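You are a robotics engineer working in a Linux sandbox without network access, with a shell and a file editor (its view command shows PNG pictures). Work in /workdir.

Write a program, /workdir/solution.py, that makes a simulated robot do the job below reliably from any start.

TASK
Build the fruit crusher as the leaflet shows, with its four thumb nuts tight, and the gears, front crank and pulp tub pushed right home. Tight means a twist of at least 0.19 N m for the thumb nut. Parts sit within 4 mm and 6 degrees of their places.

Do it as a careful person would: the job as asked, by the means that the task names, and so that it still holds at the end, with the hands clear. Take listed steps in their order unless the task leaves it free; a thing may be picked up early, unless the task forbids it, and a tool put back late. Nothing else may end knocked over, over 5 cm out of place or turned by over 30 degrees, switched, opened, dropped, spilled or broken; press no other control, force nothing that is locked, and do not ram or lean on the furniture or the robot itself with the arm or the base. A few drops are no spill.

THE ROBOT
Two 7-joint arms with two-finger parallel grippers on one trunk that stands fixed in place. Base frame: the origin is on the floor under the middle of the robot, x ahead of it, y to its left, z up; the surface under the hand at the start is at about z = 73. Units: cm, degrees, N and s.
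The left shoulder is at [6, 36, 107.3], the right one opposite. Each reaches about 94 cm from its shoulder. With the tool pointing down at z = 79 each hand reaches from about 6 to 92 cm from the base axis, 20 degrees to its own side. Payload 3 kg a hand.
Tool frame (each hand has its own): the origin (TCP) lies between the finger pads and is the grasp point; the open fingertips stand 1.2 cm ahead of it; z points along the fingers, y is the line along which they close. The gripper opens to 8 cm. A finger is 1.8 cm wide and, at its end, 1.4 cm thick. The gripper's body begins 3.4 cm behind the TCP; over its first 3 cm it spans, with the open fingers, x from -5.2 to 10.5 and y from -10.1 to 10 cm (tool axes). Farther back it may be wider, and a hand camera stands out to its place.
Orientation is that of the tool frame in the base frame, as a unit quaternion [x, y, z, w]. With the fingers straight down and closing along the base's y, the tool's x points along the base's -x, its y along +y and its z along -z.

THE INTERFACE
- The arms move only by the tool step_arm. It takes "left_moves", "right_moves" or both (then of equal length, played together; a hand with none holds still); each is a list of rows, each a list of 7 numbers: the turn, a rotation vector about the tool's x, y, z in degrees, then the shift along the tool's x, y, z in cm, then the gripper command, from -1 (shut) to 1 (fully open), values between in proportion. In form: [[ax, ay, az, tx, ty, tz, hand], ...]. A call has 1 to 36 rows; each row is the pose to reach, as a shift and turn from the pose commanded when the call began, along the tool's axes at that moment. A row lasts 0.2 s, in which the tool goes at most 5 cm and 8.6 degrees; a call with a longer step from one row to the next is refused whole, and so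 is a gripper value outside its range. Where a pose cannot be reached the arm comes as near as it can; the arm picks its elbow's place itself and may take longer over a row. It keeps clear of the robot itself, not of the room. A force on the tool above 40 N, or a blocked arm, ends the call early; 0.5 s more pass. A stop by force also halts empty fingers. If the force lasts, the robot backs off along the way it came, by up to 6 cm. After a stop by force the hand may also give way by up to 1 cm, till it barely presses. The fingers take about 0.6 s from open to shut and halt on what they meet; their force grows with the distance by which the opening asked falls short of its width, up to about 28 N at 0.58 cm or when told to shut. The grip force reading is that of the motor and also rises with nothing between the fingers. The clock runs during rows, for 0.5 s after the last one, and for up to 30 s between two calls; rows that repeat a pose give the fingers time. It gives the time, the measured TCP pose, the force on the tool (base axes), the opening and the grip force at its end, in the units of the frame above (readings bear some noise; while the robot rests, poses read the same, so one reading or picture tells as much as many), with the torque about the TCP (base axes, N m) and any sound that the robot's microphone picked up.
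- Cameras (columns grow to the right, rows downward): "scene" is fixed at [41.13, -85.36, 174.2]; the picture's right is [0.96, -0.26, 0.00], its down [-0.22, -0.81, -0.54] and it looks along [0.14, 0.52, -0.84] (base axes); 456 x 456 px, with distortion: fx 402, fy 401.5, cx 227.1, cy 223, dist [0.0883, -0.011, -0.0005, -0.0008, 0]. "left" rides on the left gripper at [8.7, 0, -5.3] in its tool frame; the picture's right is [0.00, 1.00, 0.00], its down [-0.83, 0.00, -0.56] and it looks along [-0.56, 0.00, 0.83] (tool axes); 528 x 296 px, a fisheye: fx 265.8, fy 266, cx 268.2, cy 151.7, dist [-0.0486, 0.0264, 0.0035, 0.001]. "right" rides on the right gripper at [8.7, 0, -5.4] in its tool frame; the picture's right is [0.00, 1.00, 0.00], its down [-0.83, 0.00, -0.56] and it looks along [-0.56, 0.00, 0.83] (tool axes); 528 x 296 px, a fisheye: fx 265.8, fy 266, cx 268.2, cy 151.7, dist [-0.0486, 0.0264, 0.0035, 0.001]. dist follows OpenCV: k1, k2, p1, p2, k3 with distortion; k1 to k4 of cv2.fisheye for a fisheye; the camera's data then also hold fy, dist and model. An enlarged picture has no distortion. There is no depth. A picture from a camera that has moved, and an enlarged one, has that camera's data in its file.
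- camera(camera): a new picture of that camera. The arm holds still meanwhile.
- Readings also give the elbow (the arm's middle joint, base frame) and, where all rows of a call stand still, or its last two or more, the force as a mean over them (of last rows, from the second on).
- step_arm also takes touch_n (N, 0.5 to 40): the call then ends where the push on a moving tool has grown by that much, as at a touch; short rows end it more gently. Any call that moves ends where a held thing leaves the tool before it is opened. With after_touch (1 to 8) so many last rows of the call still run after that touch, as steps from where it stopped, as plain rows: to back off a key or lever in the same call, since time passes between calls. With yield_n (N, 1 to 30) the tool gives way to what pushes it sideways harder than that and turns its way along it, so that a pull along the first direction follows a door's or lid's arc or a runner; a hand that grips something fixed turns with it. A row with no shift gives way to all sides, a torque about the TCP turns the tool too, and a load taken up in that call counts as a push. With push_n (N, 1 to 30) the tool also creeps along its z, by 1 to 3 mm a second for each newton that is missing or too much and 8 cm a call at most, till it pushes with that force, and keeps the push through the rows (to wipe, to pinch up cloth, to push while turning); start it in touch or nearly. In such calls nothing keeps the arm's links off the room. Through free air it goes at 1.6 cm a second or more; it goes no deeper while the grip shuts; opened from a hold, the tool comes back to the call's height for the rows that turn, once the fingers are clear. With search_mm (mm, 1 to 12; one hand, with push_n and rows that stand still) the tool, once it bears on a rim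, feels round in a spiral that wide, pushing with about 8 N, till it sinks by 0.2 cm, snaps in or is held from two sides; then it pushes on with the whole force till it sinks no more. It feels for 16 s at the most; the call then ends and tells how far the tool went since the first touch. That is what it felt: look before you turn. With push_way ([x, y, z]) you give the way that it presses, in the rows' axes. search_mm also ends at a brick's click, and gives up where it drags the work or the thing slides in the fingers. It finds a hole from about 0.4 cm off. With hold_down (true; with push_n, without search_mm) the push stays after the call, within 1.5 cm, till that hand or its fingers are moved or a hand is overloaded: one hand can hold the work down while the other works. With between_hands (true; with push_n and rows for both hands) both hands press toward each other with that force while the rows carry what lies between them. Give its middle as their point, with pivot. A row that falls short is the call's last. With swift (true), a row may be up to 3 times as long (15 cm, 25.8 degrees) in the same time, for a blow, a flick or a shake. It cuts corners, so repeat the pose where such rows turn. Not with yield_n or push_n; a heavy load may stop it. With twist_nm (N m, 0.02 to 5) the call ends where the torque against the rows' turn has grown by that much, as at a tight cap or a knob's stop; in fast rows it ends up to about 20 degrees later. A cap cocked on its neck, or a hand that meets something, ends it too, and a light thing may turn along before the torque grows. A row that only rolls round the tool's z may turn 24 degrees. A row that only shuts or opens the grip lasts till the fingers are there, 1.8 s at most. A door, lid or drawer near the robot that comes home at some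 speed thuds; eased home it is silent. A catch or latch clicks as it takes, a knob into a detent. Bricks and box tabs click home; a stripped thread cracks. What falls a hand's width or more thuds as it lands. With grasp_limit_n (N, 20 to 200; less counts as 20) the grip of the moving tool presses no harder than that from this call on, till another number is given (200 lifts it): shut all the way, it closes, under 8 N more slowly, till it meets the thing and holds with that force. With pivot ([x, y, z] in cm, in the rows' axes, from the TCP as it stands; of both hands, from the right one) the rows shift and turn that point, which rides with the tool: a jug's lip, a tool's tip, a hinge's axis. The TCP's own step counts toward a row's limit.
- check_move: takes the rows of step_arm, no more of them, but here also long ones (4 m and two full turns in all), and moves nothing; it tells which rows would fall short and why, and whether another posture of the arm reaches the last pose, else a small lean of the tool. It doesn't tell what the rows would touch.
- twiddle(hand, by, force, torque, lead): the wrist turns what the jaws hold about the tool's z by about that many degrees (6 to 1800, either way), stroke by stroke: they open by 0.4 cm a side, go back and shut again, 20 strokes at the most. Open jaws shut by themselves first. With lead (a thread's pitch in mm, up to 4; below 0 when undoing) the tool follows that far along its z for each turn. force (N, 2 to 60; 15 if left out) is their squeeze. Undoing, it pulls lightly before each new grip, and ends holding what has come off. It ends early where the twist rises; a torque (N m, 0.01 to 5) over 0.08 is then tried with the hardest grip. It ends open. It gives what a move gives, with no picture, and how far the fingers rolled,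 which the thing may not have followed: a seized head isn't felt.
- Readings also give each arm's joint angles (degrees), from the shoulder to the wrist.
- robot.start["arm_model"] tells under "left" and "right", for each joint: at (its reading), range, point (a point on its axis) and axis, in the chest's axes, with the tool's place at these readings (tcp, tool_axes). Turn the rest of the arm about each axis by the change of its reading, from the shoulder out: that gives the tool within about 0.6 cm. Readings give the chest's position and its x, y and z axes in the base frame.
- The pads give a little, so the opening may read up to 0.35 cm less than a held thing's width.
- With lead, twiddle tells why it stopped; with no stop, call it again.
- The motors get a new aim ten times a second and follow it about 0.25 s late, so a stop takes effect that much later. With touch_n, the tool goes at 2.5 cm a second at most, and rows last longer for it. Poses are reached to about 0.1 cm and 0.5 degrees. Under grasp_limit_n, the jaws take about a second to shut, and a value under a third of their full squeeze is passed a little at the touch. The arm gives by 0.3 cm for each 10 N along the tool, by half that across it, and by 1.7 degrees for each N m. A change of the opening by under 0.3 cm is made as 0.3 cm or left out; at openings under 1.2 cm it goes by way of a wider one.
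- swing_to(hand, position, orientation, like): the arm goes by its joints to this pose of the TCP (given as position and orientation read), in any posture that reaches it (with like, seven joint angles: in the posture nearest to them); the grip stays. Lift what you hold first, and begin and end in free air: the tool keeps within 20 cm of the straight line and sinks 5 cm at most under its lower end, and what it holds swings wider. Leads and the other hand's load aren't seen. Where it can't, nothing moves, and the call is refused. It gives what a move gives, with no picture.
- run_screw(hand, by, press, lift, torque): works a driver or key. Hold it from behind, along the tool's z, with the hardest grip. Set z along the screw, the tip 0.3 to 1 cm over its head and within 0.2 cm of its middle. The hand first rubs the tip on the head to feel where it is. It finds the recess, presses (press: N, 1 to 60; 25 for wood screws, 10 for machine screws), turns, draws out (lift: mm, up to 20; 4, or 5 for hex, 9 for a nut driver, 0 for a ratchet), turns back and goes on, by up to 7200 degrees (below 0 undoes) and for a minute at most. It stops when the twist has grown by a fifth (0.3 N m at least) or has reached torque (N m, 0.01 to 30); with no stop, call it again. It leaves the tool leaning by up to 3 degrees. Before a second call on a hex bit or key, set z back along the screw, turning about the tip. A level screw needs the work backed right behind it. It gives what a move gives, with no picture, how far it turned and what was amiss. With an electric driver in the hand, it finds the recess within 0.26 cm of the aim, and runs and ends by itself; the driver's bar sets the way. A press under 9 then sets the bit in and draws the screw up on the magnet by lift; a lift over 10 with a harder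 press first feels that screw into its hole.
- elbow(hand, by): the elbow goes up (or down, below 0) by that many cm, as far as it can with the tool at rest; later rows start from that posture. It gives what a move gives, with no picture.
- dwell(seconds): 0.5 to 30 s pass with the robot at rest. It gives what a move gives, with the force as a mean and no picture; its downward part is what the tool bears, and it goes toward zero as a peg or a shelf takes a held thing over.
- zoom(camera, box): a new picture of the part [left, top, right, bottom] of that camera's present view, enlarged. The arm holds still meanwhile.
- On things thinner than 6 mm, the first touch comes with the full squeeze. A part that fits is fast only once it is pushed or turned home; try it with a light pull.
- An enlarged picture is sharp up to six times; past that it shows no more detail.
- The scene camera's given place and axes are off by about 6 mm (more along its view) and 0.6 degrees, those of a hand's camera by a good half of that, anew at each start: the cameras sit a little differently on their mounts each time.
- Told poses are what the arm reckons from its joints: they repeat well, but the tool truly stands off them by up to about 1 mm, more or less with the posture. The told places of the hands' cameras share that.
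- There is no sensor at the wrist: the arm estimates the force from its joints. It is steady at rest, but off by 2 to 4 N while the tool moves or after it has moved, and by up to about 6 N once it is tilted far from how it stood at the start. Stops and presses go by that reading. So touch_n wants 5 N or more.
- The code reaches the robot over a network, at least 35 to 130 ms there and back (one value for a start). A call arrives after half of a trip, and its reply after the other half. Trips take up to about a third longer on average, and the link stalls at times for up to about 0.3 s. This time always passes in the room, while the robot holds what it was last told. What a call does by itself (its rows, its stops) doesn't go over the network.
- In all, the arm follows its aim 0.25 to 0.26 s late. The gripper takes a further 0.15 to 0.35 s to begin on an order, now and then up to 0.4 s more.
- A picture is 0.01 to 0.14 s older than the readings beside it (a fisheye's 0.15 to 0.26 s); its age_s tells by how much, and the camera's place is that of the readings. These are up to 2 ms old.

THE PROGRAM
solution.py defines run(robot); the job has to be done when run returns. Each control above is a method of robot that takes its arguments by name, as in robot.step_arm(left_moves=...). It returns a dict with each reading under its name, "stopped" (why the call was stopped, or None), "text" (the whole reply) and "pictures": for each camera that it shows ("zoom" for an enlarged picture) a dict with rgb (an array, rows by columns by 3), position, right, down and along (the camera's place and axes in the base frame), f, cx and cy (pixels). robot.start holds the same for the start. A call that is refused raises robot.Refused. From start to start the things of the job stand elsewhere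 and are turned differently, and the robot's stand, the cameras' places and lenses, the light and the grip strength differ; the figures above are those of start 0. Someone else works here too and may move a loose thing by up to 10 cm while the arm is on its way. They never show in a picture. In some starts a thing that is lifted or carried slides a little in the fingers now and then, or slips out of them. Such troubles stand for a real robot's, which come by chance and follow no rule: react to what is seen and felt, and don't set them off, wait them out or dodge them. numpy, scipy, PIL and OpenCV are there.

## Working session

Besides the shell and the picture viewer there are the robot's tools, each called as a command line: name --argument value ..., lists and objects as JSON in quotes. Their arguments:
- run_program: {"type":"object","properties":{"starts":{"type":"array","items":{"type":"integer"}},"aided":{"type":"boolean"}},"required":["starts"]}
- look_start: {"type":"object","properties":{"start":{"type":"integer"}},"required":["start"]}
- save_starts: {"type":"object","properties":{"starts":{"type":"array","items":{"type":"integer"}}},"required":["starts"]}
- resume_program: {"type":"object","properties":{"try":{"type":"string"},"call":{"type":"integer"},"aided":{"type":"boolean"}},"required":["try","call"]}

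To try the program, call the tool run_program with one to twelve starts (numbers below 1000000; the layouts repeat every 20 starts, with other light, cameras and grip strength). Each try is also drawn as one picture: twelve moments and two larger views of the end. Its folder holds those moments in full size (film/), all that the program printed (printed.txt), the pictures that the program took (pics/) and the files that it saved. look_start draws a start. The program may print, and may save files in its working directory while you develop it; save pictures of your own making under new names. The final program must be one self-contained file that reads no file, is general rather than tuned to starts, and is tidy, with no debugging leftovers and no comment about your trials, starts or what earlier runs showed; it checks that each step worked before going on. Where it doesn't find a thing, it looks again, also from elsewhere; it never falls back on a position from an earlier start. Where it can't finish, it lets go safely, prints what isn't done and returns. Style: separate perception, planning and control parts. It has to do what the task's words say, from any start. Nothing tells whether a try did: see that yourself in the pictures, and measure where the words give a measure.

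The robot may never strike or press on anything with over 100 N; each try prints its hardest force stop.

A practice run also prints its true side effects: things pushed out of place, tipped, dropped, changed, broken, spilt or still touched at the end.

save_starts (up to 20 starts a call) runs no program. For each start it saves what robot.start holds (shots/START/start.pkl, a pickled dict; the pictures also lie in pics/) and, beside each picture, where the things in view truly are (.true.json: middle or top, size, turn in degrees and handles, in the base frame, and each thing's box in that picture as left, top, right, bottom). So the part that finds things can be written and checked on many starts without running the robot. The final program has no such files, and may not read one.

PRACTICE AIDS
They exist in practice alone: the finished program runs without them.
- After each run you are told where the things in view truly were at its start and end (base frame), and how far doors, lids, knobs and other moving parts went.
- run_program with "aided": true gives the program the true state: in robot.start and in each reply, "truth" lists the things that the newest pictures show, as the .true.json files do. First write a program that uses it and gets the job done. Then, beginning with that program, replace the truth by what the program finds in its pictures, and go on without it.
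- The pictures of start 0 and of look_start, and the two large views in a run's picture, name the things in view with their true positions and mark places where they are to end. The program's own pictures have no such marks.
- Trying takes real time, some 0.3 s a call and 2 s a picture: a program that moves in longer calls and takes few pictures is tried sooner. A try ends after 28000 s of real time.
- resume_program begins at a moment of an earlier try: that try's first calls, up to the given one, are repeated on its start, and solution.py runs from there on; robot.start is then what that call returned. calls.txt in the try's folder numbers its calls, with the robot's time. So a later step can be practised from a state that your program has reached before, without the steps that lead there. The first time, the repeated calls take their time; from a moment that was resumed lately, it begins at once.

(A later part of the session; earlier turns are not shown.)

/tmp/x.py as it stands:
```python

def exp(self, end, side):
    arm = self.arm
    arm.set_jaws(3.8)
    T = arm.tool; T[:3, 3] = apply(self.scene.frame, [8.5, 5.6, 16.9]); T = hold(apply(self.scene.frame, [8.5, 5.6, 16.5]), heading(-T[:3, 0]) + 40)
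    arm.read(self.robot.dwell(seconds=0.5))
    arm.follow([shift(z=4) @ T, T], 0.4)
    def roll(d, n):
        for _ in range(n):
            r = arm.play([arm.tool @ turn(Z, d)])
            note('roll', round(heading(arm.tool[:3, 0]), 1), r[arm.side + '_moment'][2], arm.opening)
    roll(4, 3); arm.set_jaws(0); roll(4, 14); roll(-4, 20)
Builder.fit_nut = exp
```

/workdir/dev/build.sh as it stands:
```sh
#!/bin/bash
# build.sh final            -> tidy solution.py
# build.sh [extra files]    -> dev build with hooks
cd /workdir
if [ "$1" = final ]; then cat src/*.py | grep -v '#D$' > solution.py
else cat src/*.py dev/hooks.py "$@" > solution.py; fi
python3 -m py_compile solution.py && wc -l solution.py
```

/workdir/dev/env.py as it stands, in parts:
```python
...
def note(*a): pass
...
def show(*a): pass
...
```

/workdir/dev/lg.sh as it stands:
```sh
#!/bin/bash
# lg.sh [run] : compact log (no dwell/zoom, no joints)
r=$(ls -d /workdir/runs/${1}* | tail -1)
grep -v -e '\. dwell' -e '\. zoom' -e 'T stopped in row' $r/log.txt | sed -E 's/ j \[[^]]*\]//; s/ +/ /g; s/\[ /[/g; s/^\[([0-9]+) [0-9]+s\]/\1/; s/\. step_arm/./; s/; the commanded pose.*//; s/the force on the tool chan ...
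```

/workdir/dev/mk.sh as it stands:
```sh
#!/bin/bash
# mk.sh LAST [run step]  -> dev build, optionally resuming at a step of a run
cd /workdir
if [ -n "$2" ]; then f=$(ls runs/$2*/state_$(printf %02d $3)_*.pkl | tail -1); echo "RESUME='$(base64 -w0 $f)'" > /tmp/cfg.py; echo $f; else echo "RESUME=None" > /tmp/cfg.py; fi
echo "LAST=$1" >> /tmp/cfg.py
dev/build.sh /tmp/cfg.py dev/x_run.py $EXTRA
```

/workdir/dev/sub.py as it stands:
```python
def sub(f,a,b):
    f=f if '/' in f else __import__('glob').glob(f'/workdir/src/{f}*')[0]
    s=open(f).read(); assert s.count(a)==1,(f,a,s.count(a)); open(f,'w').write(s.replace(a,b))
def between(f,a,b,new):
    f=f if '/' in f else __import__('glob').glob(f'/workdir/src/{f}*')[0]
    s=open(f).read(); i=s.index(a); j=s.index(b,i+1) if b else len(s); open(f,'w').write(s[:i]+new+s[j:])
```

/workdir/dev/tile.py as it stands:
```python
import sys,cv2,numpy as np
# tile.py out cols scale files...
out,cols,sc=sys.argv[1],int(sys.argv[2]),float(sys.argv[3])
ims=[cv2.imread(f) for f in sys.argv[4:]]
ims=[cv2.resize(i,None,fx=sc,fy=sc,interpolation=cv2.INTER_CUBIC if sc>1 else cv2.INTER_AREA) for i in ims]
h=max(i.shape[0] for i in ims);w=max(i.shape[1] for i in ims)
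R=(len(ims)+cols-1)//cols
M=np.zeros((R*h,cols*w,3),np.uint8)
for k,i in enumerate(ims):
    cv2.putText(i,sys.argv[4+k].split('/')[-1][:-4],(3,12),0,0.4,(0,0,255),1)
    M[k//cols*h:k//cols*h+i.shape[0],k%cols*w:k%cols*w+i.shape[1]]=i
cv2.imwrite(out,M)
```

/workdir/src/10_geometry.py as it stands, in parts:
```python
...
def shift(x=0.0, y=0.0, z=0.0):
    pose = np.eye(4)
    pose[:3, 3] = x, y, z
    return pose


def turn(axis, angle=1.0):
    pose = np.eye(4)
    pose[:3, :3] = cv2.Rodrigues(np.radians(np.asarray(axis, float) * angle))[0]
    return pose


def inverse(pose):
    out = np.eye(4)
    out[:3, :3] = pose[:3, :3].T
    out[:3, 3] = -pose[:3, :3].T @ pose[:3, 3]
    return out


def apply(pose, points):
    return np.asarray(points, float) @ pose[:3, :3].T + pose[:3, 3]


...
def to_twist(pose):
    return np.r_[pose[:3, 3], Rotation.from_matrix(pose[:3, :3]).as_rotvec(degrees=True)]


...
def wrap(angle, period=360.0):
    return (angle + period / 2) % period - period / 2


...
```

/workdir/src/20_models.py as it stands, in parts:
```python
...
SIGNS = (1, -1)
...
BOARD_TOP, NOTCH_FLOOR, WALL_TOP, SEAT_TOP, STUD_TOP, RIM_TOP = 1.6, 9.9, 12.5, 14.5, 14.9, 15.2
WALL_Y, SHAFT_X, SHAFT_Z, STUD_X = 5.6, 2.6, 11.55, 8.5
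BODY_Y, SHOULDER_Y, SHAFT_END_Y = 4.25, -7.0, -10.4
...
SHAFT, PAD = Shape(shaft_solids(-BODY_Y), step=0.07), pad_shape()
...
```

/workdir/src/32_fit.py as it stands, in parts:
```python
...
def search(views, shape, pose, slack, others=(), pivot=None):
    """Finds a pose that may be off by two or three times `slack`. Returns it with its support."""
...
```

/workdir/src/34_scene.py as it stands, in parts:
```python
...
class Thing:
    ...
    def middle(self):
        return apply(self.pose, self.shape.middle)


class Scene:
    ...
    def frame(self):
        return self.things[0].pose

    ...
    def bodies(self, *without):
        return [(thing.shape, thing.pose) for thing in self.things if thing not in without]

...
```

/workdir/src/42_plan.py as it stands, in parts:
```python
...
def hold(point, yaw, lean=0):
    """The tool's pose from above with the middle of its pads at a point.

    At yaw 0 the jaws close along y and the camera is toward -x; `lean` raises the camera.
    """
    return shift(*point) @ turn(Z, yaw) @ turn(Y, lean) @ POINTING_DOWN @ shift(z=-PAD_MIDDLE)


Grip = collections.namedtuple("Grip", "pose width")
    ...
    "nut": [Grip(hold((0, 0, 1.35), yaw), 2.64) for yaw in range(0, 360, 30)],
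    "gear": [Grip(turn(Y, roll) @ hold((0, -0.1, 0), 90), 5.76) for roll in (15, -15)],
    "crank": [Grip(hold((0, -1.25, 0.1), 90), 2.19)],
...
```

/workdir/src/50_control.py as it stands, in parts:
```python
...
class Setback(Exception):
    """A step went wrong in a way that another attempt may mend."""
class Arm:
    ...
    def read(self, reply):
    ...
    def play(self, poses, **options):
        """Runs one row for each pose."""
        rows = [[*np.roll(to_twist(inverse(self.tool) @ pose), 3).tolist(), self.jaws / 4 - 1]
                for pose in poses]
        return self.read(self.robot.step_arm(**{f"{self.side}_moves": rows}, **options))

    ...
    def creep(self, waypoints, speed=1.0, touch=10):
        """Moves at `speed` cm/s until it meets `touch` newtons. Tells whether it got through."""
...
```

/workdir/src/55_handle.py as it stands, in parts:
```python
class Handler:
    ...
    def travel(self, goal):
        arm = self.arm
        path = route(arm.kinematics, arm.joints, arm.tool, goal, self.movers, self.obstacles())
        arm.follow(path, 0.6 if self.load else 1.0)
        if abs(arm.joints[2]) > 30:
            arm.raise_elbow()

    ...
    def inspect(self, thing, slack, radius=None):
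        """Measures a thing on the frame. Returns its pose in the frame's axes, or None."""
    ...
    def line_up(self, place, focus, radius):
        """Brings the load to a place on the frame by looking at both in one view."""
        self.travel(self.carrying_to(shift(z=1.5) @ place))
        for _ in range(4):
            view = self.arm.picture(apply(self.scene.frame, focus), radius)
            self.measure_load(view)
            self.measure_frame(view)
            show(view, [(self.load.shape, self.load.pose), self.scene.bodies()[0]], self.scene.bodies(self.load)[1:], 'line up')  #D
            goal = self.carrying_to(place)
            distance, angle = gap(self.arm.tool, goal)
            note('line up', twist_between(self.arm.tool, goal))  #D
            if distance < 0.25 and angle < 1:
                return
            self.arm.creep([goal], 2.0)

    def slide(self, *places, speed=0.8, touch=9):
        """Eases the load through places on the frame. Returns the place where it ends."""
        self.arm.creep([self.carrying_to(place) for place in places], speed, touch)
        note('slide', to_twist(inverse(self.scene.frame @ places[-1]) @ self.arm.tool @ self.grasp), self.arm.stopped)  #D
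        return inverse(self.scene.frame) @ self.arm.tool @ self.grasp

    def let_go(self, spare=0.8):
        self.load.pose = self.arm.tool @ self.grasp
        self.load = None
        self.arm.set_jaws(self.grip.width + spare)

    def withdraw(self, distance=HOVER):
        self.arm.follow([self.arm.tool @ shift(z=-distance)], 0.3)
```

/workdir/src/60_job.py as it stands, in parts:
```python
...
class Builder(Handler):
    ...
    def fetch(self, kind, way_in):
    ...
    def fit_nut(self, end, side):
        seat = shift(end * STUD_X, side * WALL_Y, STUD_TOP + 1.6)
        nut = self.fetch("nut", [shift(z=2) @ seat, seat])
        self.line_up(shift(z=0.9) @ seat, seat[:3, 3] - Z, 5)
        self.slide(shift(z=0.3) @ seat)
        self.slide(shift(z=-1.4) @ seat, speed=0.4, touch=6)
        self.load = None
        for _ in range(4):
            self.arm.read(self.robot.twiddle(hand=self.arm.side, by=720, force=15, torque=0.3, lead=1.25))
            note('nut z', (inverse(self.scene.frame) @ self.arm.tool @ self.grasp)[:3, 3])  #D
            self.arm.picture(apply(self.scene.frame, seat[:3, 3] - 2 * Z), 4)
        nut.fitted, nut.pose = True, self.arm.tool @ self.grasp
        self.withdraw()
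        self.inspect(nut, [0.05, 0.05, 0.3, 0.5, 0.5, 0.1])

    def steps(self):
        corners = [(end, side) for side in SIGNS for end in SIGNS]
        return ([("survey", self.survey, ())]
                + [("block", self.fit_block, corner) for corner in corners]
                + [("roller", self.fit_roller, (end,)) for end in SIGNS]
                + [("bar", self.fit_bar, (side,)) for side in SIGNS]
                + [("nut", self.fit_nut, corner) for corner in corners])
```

```bash
cd /workdir && dev/lg.sh 021 600 | grep -e roll -e ' T ' | tr '\n' ';'
```

```text
265 roll -61.3 0.07 3.82;266 roll -65.2 0.1 3.82;267 roll -69.2 0.12 3.82;269 roll -72.9 0.15 2.63;270 roll -76.9 0.18 2.63;271 roll -81.1 0.09 2.59;272 roll -85.1 0.12 2.56;273 roll -89.1 0.02 2.52;274 roll -93.4 0.04 2.45;275 roll -96.6 0.45 2.45;276 roll -100.4 0.6 2.45;277 roll -104.2 0.56 2.45;278 roll -108.6 0.57 2.48;279 roll -112.4 0.52 2.56;280 roll -116.5 0.44 2.59;281 roll -120.8 0.32 2.59;282 roll -124.6 0.4 2.63;283 roll -121.4 0.06 2.59;284 roll -117.2 0.14 2.59;285 roll -113.5 0.06 2.56;286 roll -109.4 0.08 2.52;287 roll -105.2 0.01 2.45;288 roll -102.1 -0.24 2.45;289 roll -97.7 -0.35 2.45;290 roll -93.8 -0.23 2.45;291 roll -89.5 -0.02 2.45;292 roll -85.7 0.0 2.45;293 roll -81.5 0.14 2.45;294 roll -77.4 0.21 2.45;295 roll -73.3 0.13 2.45;296 roll -69.2 0.1 2.45;297 roll -65.3 0.11 2.45;298 roll -61.2 0.18 2.45;299 roll -57.3 0.14 2.45;300 roll -53.3 0.07 2.45;301 roll -49.5 0.02 2.45;302 roll -45.3 0.06 2.45;
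```

```bash
cd /workdir && grep -e twiddle -e '=====' -e 'slide' runs/020_start28/log.txt | cut -c1-60; grep twiddle runs/020_start28/calls.txt; ls -l --time-style=full-iso runs/011_start*/log.txt runs/011_start*/solution.py runs/008*/printed.txt | cut -c25-; tail -qn1 runs/011_start*/log.txt | cut -c1-30; grep twiddle runs/020_start28/log.txt | sed 's/.* j /j /' | cut -c1-50; ls runs/020_start28/*.jpg
```

```text
[228 115s] ===== 8 bar (-1,)
[228 115s] ===== 9 nut (1, 1)
[245 140s] slide [-0.06  0.02 -0.   -0.01  0.22  0.18] None
[246 143s] slide [ 0.04  0.08  1.03  0.07 -0.11  0.19] stopp
[247 178s]   . twiddle r 0  {'by': 720, 'force': 15, 'torque
[250 215s]   . twiddle r 0  {'by': 720, 'force': 15, 'torque
[253 252s]   . twiddle r 0  {'by': 720, 'force': 15, 'torque
[256 273s]   . twiddle r 0  {'by': 720, 'force': 15, 'torque
247 467.7 s twiddle
250 519.8 s twiddle
253 572.8 s twiddle
256 598.1 s twiddle
   820 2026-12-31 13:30:47.063994997 +0000 runs/008_start0/printed.txt
   820 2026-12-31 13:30:47.361666139 +0000 runs/008_start13/printed.txt
   820 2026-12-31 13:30:47.272926054 +0000 runs/008_start17/printed.txt
   820 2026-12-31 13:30:47.259806685 +0000 runs/008_start18/printed.txt
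   622 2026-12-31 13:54:51.424045672 +0000 runs/011_start22/log.txt
 48338 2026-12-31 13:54:46.308604191 +0000 runs/011_start22/solution.py
   634 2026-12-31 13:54:51.388045671 +0000 runs/011_start27/log.txt
 48338 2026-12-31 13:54:46.381830267 +0000 runs/011_start27/solution.py
   628 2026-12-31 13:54:50.864045652 +0000 runs/011_start32/log.txt
 48338 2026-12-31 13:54:45.741573515 +0000 runs/011_start32/solution.py
[4 4s]   . zoom r 
[4 4s]   . zoom r 
[4 4s]   . zoom r 
j [30 33  3 96 -3 50  6] 
j [27 34  7 96 -7 51  9] 
j [30 34  3 96 -5 50  9] 
j [ 20  35  14  95 -13  51 -42] the twist at the w
runs/020_start28/o0231.jpg
runs/020_start28/o0237.jpg
runs/020_start28/o0241.jpg
runs/020_start28/o0244.jpg
runs/020_start28/o0261.jpg
```

```bash
cd /workdir && python3 dev/tile.py view/a.jpg 3 0.9 runs/020_start28/o0231.jpg runs/020_start28/o0244.jpg runs/020_start28/o0261.jpg runs/019_start28/o0172.jpg runs/019_start28/o0221.jpg runs/019_start28/o0228.jpg
```

```text
(no output)
```

View /workdir/view/a.jpg

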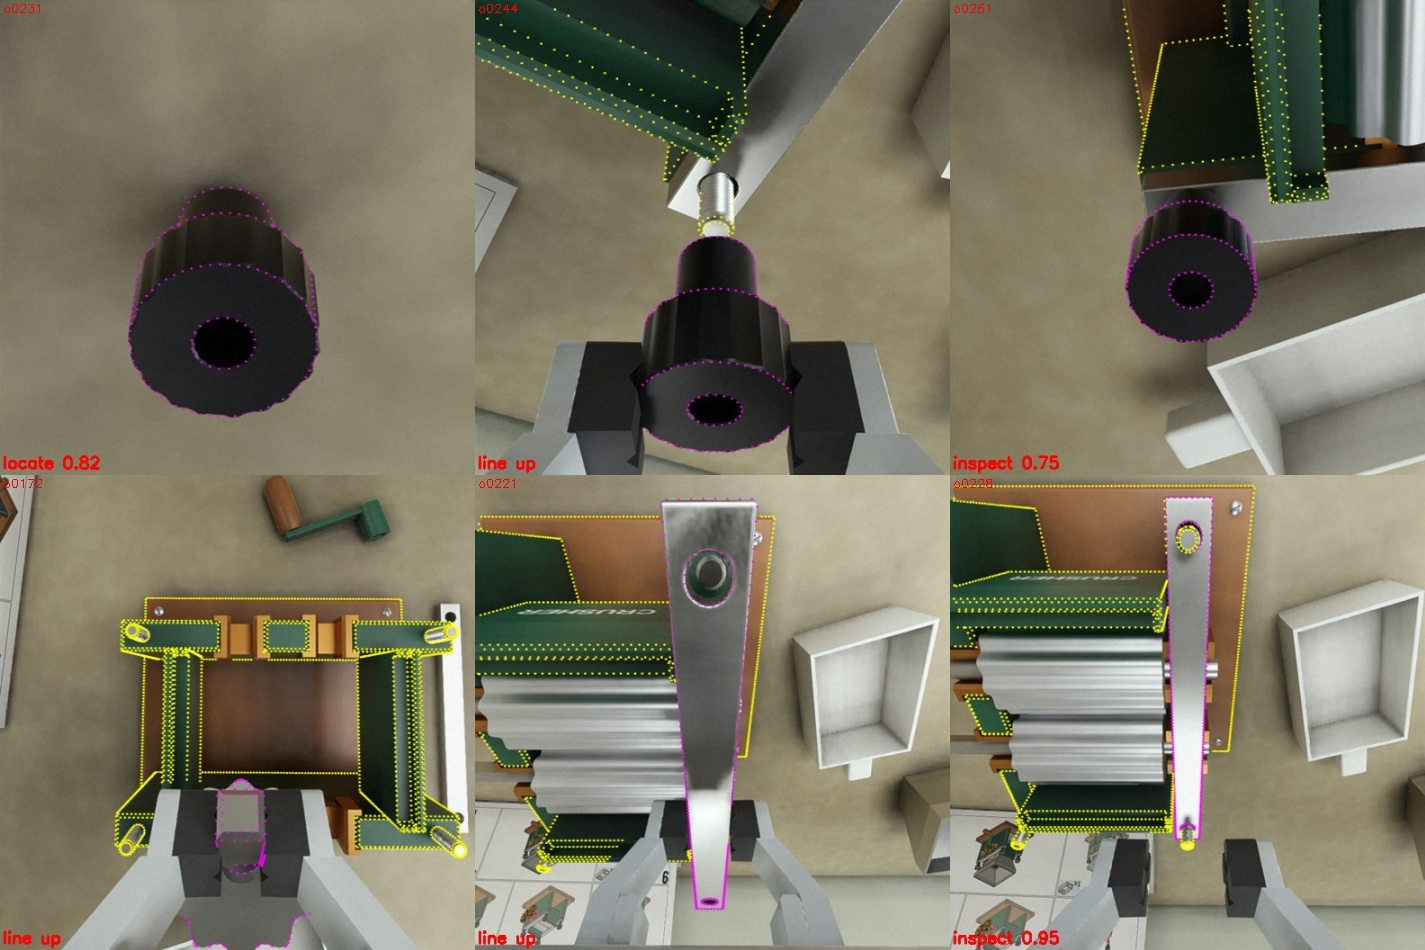

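```bash
cd /workdir
python3 - <<'E'
exec(open('dev/sub.py').read())
sub('42','''    "gear": [Grip(turn(Y, roll) @ hold((0, -0.1, 0), 90), 5.76) for roll in (15, -15)],''','''    "gear": [Grip(turn(Y, roll) @ hold((0, 0, 1.75), yaw), 1.39)
             for roll in (0, 15, -15) for yaw in (0, 180)],''')
sub('55','''            if distance < 0.25 and angle < 1:
                return
''','''            if distance < 0.25 and angle < 1:
                return view
''')
sub('55','''    def let_go(''','''    def shove(self, point, way, attitude, opening, run_up):
        """Pushes with the fingertips toward a point of the frame. Returns how far short they end."""
        arm = self.arm
        corners = apply(attitude, PAD.corners * [1, 0, 1])
        tip = corners[np.argmax(corners @ way)]

        def short_by(distance):
            return self.scene.frame @ shift(*(point - distance * way - tip)) @ attitude

        arm.jaws = opening
        self.travel(shift(z=5) @ short_by(run_up))
        if not arm.creep([short_by(run_up)], 2.5):
            raise Setback("something is in the way of the fingers")
        for d in np.arange(run_up, -0.7, -0.15):  #D
            if not arm.creep([short_by(d)], 1, 30) or np.linalg.norm(arm.force) > 28: break  #D
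            note('shove', d, (point - apply(inverse(self.scene.frame) @ arm.tool, tip)) @ way, arm.force)  #D
        short = (point - apply(inverse(self.scene.frame) @ arm.tool, tip)) @ way
        note('shoved', short, arm.force)  #D
        arm.play([short_by(short + 0.8), short_by(short + 1.6)])
        return short

    def let_go(''')
between('60','        for _ in range(4):\n            self.arm.read(self.robot.twiddle','        nut.fitted','''        for _ in range(4):
            self.arm.read(self.robot.twiddle(hand=self.arm.side, by=1260, force=15, torque=0.36, lead=1.5))
            note('nut z', (inverse(self.scene.frame) @ self.arm.tool @ self.grasp)[:3, 3])  #D
            if self.arm.stopped:
                break
        self.arm.jaws = self.arm.opening
''')
between('60','    def steps(self)',None,'''    def shaft_roll(self, view, end):
        """How far the square of a shaft is turned about y."""
        roller = min((thing for thing in self.scene.things if thing.kind == "roller"),
                     key=lambda thing: -end * thing.middle[0])
        place = self.scene.frame @ shift(end * SHAFT_X, 0, SHAFT_Z)
        pose, rating = search([view], SHAFT, place, [0.05, 0.1, 0.05, 0.1, 20, 0.1],
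                              self.scene.bodies(roller), place)
        roll = wrap(to_twist(inverse(place) @ pose)[4], 90)
        note('shaft', to_twist(inverse(place) @ pose), rating)  #D
        show(view, [(SHAFT, pose)], self.scene.bodies(roller), f'shaft {rating:.2f}')  #D
        return roll

    def fit_gear(self, end):
        def on_shaft(y, roll):
            return shift(end * SHAFT_X, y, SHAFT_Z) @ turn(Y, roll)

        wanted = -15 if end > 0 else 0
        gear = self.fetch("gear", [on_shaft(-12, 0), on_shaft(-9.35, wanted)])
        view = self.line_up(on_shaft(-12, 0), [end * SHAFT_X, -9, SHAFT_Z], 6)
        roll = self.shaft_roll(view, end)
        self.slide(on_shaft(-11.4, roll))
        self.slide(on_shaft(-10.5, roll), speed=0.5)
        self.slide(on_shaft(-9.35, roll), touch=15)
        self.slide(on_shaft(-9.35, wanted), speed=1.5)
        self.let_go(0.5)
        gear.fitted = True
        self.withdraw(4)
        self.shove(np.array([end * SHAFT_X, SHOULDER_Y - 1.39, SHAFT_Z]), Y, hold((0, 0, 0), 90, -25), 1.8, 2.3)
        gear.pose = self.scene.frame @ on_shaft(SHOULDER_Y - 0.695, wanted)
        self.withdraw(5)
        self.inspect(gear, [0.05, 0.3, 0.05, 0.5, 4, 0.5])

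    def fit_crank(self):
        def on_shaft(y, roll):
            return shift(-SHAFT_X, y, SHAFT_Z) @ turn(Y, roll)

        crank = self.fetch("crank", [on_shaft(-11.5, 0), on_shaft(-8.6, 0)])
        view = self.line_up(shift(z=2.5) @ on_shaft(-11.5, 0), [-SHAFT_X + 2, -11, SHAFT_Z + 1], 8)
        roll = self.shaft_roll(view, -1)
        self.slide(on_shaft(-11.3, roll), speed=2)
        self.slide(on_shaft(-10.7, roll))
        self.slide(on_shaft(-9.9, roll), speed=0.5)
        self.slide(on_shaft(-8.6, roll), touch=15)
        self.let_go()
        crank.fitted = True
        self.withdraw(5)
        self.inspect(crank, [0.05, 0.3, 0.05, 0.5, 30, 0.5])
        self.shove(np.array([-SHAFT_X, SHOULDER_Y - 1.39 - 2.9, SHAFT_Z]), Y, hold((0, 0, 0), 90, -25), 0, 1.5)
        self.withdraw(5)
        self.inspect(crank, [0.05, 0.3, 0.05, 0.5, 30, 0.5])

    def fit_hopper(self):
        seat = shift(z=SEAT_TOP)
        hopper = self.fetch("hopper", [shift(z=3) @ seat, seat])
        self.line_up(shift(z=2) @ seat, [0, 0, SEAT_TOP + 3], 14)
        self.slide(shift(z=1.0) @ seat)
        self.slide(shift(z=-0.1) @ seat, speed=0.5)
        self.let_go()
        hopper.fitted = True
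        self.withdraw()
        self.inspect(hopper, [0.15, 0.15, 0.2, 1.5, 1.5, 1])

    def fit_tub(self):
        seat = shift(0.25, 0, BOARD_TOP)
        tub = self.fetch("tub", [shift(-17.5, 0, 0.5) @ seat, shift(-5, 0, 0) @ seat])
        self.line_up(shift(-17.5, 0, 0.5) @ seat, [-13, 0, 5], 12)
        self.slide(shift(-15.5, 0, 0.45) @ seat)
        self.slide(shift(-5, 0, 0.4) @ seat, speed=2.5)
        self.slide(shift(-5, 0, 0) @ seat)
        self.let_go()
        tub.fitted = True
        self.withdraw(4)
        self.shove(apply(seat, [-10, 0, 3.7]), X, hold((0, 0, 0), 0, -30), 0, 5.6)
        tub.pose = self.scene.frame @ seat
        self.withdraw(5)
        self.inspect(tub, [0.3, 0.2, 0.05, 0.2, 0.2, 1.5])

    def steps(self):
        corners = [(end, side) for side in SIGNS for end in SIGNS]
        return ([("survey", self.survey, ())]
                + [("block", self.fit_block, corner) for corner in corners]
                + [("roller", self.fit_roller, (end,)) for end in SIGNS]
                + [("bar", self.fit_bar, (side,)) for side in SIGNS]
                + [("nut", self.fit_nut, corner) for corner in corners]
                + [("gear", self.fit_gear, (end,)) for end in SIGNS]
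                + [("crank", self.fit_crank, ()), ("hopper", self.fit_hopper, ()),
                   ("tub", self.fit_tub, ())])
''')
E
echo "
Builder.fit_nut = lambda s, a, b: None" > /tmp/x.py && EXTRA=/tmp/x.py dev/mk.sh 17 020_start28 10
```

```text
runs/020_start28/state_10_261.pkl
1645 solution.py
```

resume_program --try "020_start28" --call 261 --aided true

```text
start 28: the program crashed; ended at 751 s after 115 calls; force stops 0; side effects: none; picture: runs/022_start28/film.png
truly, at the start (base frame, cm): bearing block middle [49.1, 37.2, 74.3], turned 121.0 degrees; bearing block middle [45.7, 22.5, 74.3], turned -132.0 degrees; bearing block middle [30.6, 1.1, 74.3], turned -174.0 degrees; bearing block middle [42.4, 11.4, 74.3], turned 41.0 degrees; fluted roller middle [52.5, -40.0, 76.6], turned -9.0 degrees; gear middle [39.6, -43.6, 77.1], turned -1.0 degrees; keeper bar middle [35.2, -2.8, 73.5], turned -5.0 degrees; fluted roller middle [60.8, -41.4, 76.6], turned 171.0 degrees; gear middle [39.5, -49.0, 77.1], turned -1.0 degrees; keeper bar middle [39.5, -5.0, 73.5], turned 0.0 degrees; crank middle [50.3, -23.2, 74.1], turned 20.0 degrees; hopper middle [72.9, 34.3, 76.9], turned -160.0 degrees; pulp tub middle [58.8, 14.7, 75.5], turned 108.0 degrees; thumb nut middle [34.1, 34.0, 74.6], turned -86.0 degrees; thumb nut middle [32.4, 28.1, 74.6], turned -77.0 degrees; thumb nut middle [43.9, 29.4, 74.6], turned -90.0 degrees
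truly, at the end (base frame, cm): 
Traceback (most recent call last):
  File "solution.py", line 1643, in run
    note('=====', k, name, args); f(*args)
                                  ~^^^^^^^
  File "solution.py", line 1531, in fit_crank
    self.withdraw(5)
    ~~~~~~~~~~~~~^^^
  File "solution.py", line 1406, in withdraw
    self.arm.follow([self.arm.tool @ shift(z=-distance)], 0.3)
    ~~~~~~~~~~~~~~~^^^^^^^^^^^^^^^^^^^^^^^^^^^^^^^^^^^^^^^^^^^
  File "solution.py", line 1152, in follow
    raise Setback(f"the {self.side} arm fell short: {self.stopped}")
<run_path>.Setback: the right arm fell short: None
```

```bash
cd /workdir && dev/lg.sh 022 300 | grep -v -E '^[0-9]+ \. [lr] '
```

```text
261 ===== 10 nut (-1, 1)
261 ===== 11 nut (1, -1)
261 ===== 12 nut (-1, -1)
261 ===== 13 gear (1,)
261 move right gear [39.81 -43.44 77.09] 2.267
264 locate gear [0.05 -0.1 0.05 -0.03 0.04 -0.04] 0.892
270 load gear [0.05 0.02 -0. -0.27 0.11 0.06] 0.919
273 load gear [0.08 0.05 0.05 -0.26 0.15 0.03] 0.811
273 frame [0.05 -0.04 0.13 -0.06 0.07 0.12] 0.788
273 line up [0.12 -0.08 -1.43 -0.05 0.36 0.02]
276 load gear [0.03 0.05 0.08 -0.23 0.05 0.13] 0.764
276 frame [0.08 -0.03 0.08 -0.07 0.09 0.06] 0.681
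276 line up [0.01 0.01 0.03 -0.26 -0.09 0.07]
276 shaft [0.08 -0.09 -0.01 -0.02 -8.7 0.06] 0.855
277 slide [0.09 -0.01 -0. -0.07 0.19 0.07] None
278 slide [0.03 -0.34 0.04 -0.41 -0.27 0.1 ] stopped in row 10 (right hand): TOUCH
279 slide [0.08 -1.47 0.04 -0.45 0.07 -0.36] stopped in row 6 (right hand): TOUCH
280 slide [0.07 -1.49 -0.04 0.18 4.19 0.17] stopped in row 3 (right hand): TOUCH
285 shove 2.3 3.591 [-1.1 -1.1 0.4]
286 shove 2.15 3.411 [0.6 -1.8 -1.1]
287 shove 2.0 3.331 [0.6 -1.9 -1. ]
288 shove 1.85 3.162 [2. -3.8 -2.1]
289 shove 1.7 3.019 [1. -3.6 -2.1]
290 shove 1.55 2.841 [-0.6 -2.9 -1.7]
291 shove 1.4 2.661 [1. -2.6 -1.1]
292 shove 1.25 2.553 [1.2 -2.1 -1.5]
293 shove 1.1 2.484 [1. -1.8 -1.8]
294 shove 0.95 2.15 [1.4 -3.1 -1.2]
295 shove 0.8 2.15 [0.5 -2.7 -0.9]
296 shove 0.65 1.93 [-0.1 -3.1 -0.9]
297 shove 0.5 1.831 [1. -2.2 -1.9]
298 shove 0.35 1.693 [0.9 -3.1 -2.6]
299 shove 0.2 1.45 [1.2 -1.8 -2.2]
300 shove 0.05 1.391 [0.9 -1.3 -2.9]
301 shove -0.1 1.14 [1.1 -2.4 -2.8]
302 shove -0.25 1.1 [1.8 -2.7 -1.5]
303 shove -0.4 0.869 [1. -3.5 -3.1]
304 shove -0.55 0.77 [0. -3. -2.2]
304 shoved 0.77 [0. -3. -2.2]
308 frame [-0.04 -0.03 0.12 -0.12 -0.16 -0.02] 0.76
308 inspect gear [2.65 -8.26 11.57 0.64 -10.89 0.3 ] 0.109
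308 ===== 14 gear (-1,)
308 move right gear [39.71 -48.84 77.09] 2.163
311 locate gear [0.03 -0.1 0.03 0.19 0.05 -0.01] 0.881
317 load gear [0.04 0.04 -0. -0.15 0.28 -0.66] 0.898
320 load gear [0.08 0.05 0.05 0.03 0.19 -0.33] 0.838
320 frame [0.06 -0.03 0.12 -0.04 -0.02 0.02] 0.805
320 line up [0.1 -0.05 -1.39 0.15 -0.46 0.26]
323 load gear [0.05 0.05 0.02 0.06 0.37 -0.21] 0.79
323 frame [0.09 -0.01 0.08 -0.05 -0.09 -0.07] 0.83
323 line up [-0.04 0.03 0.01 -0.07 0.09 0.29]
323 shaft [0.05 0.14 -0. -0.06 1.91 0.04] 0.865
324 slide [-0.07 -0.07 -0.03 -0.16 0.06 0.05] None
325 slide [0.03 -0.35 0.02 -0.39 0.18 -0.07] stopped in row 10 (right hand): TOUCH
326 slide [0.02 -1.5 0.02 -0.04 -0.16 -0.06] stopped in row 6 (right hand): TOUCH
327 slide [0.03 -1.5 0.01 0.3 1.51 -0.06] stopped in row 3 (right hand): TOUCH
328 T heard: thud
332 shove 2.3 3.625 [-0.1 -2.2 -2.4]
333 shove 2.15 3.444 [0.9 -3.3 -2.1]
334 shove 2.0 3.244 [-0.5 -2.4 -1.3]
335 shove 1.85 3.22 [0.6 -1.7 -1.6]
336 shove 1.7 2.981 [-0.8 -0.6 -2.2]
337 shove 1.55 2.861 [-0.5 -2.1 -2.3]
338 shove 1.4 2.702 [-0.1 -1.8 -1.5]
339 shove 1.25 2.493 [0.3 -2.5 -0.6]
340 shove 1.1 2.452 [0.3 -2.4 -0.7]
341 shove 0.95 2.202 [-0.5 -3.4 -0.3]
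342 shove 0.8 2.114 [0.3 -2.8 -2.2]
343 shove 0.65 1.962 [-0.1 -1.7 -1.5]
344 shove 0.5 1.822 [0.3 -1.6 -1.9]
345 shove 0.35 1.593 [1.3 -2.5 -1.6]
346 shove 0.2 1.532 [-0.3 -3.2 -1.9]
347 shove 0.05 1.383 [-0.5 -1.7 -3.1]
348 shove -0.1 1.182 [0.7 -3.3 -2. ]
349 shove -0.25 1.073 [0.6 -3.6 -1.2]
350 shove -0.4 0.843 [1.3 -3.5 -1.8]
351 shove -0.55 0.822 [0.5 -2.7 -2.3]
351 shoved 0.822 [0.5 -2.7 -2.3]
355 frame [-0.01 -0.03 0.11 -0.09 -0.06 -0.01] 0.826
355 inspect gear [-2.62 -7.33 11.45 0.79 -0.04 -0.1 ] 0.118
355 ===== 15 crank ()
355 move right crank [50.49 -23.05 74.1 ] 2.223
358 locate crank [-0.08 -0.21 -0.06 0.05 -0.04 -4.29] 0.64
364 load crank [-0.04 -0.12 -0.06 0.87 -0.43 0.35] 0.699
367 load crank [-0.12 -0.14 -0.02 0.65 -0.01 0.14] 0.764
367 frame [-0.08 0.07 0.09 -0.31 -0.18 -0.17] 0.61
367 line up [-0. -0.06 -1.46 0.08 -0. -0.2 ]
370 load crank [-0.14 -0.15 -0.05 0.66 -0.1 0.11] 0.661
370 frame [-0.02 0.09 0.12 -0.48 -0.06 -0.04] 0.631
370 line up [0.01 0.04 0.05 -0.17 0.13 -0.09]
370 shaft [0. 0. 0. -0. -0. -0.] 0.0
371 slide [0.01 -0.04 0.04 0.17 -0.13 0.09] None
372 slide [0.01 0.02 0.03 -0.16 0.19 -0.39] None
373 slide [0.02 -0.02 -0.04 0.09 0.11 0.09] None
374 slide [0.07 -0.48 -0.06 -0.4 -0.05 -0.39] None
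```

```bash
cd /workdir && ls && wc -l src/*.py
```

```text
__pycache__
dev
pics
runs
shots
solution.py
src
start0
view
  187 src/10_geometry.py
  184 src/20_models.py
  151 src/30_view.py
  239 src/32_fit.py
   81 src/34_scene.py
  119 src/40_kin.py
  128 src/42_plan.py
   96 src/50_control.py
  221 src/55_handle.py
  166 src/60_job.py
 1572 total
```

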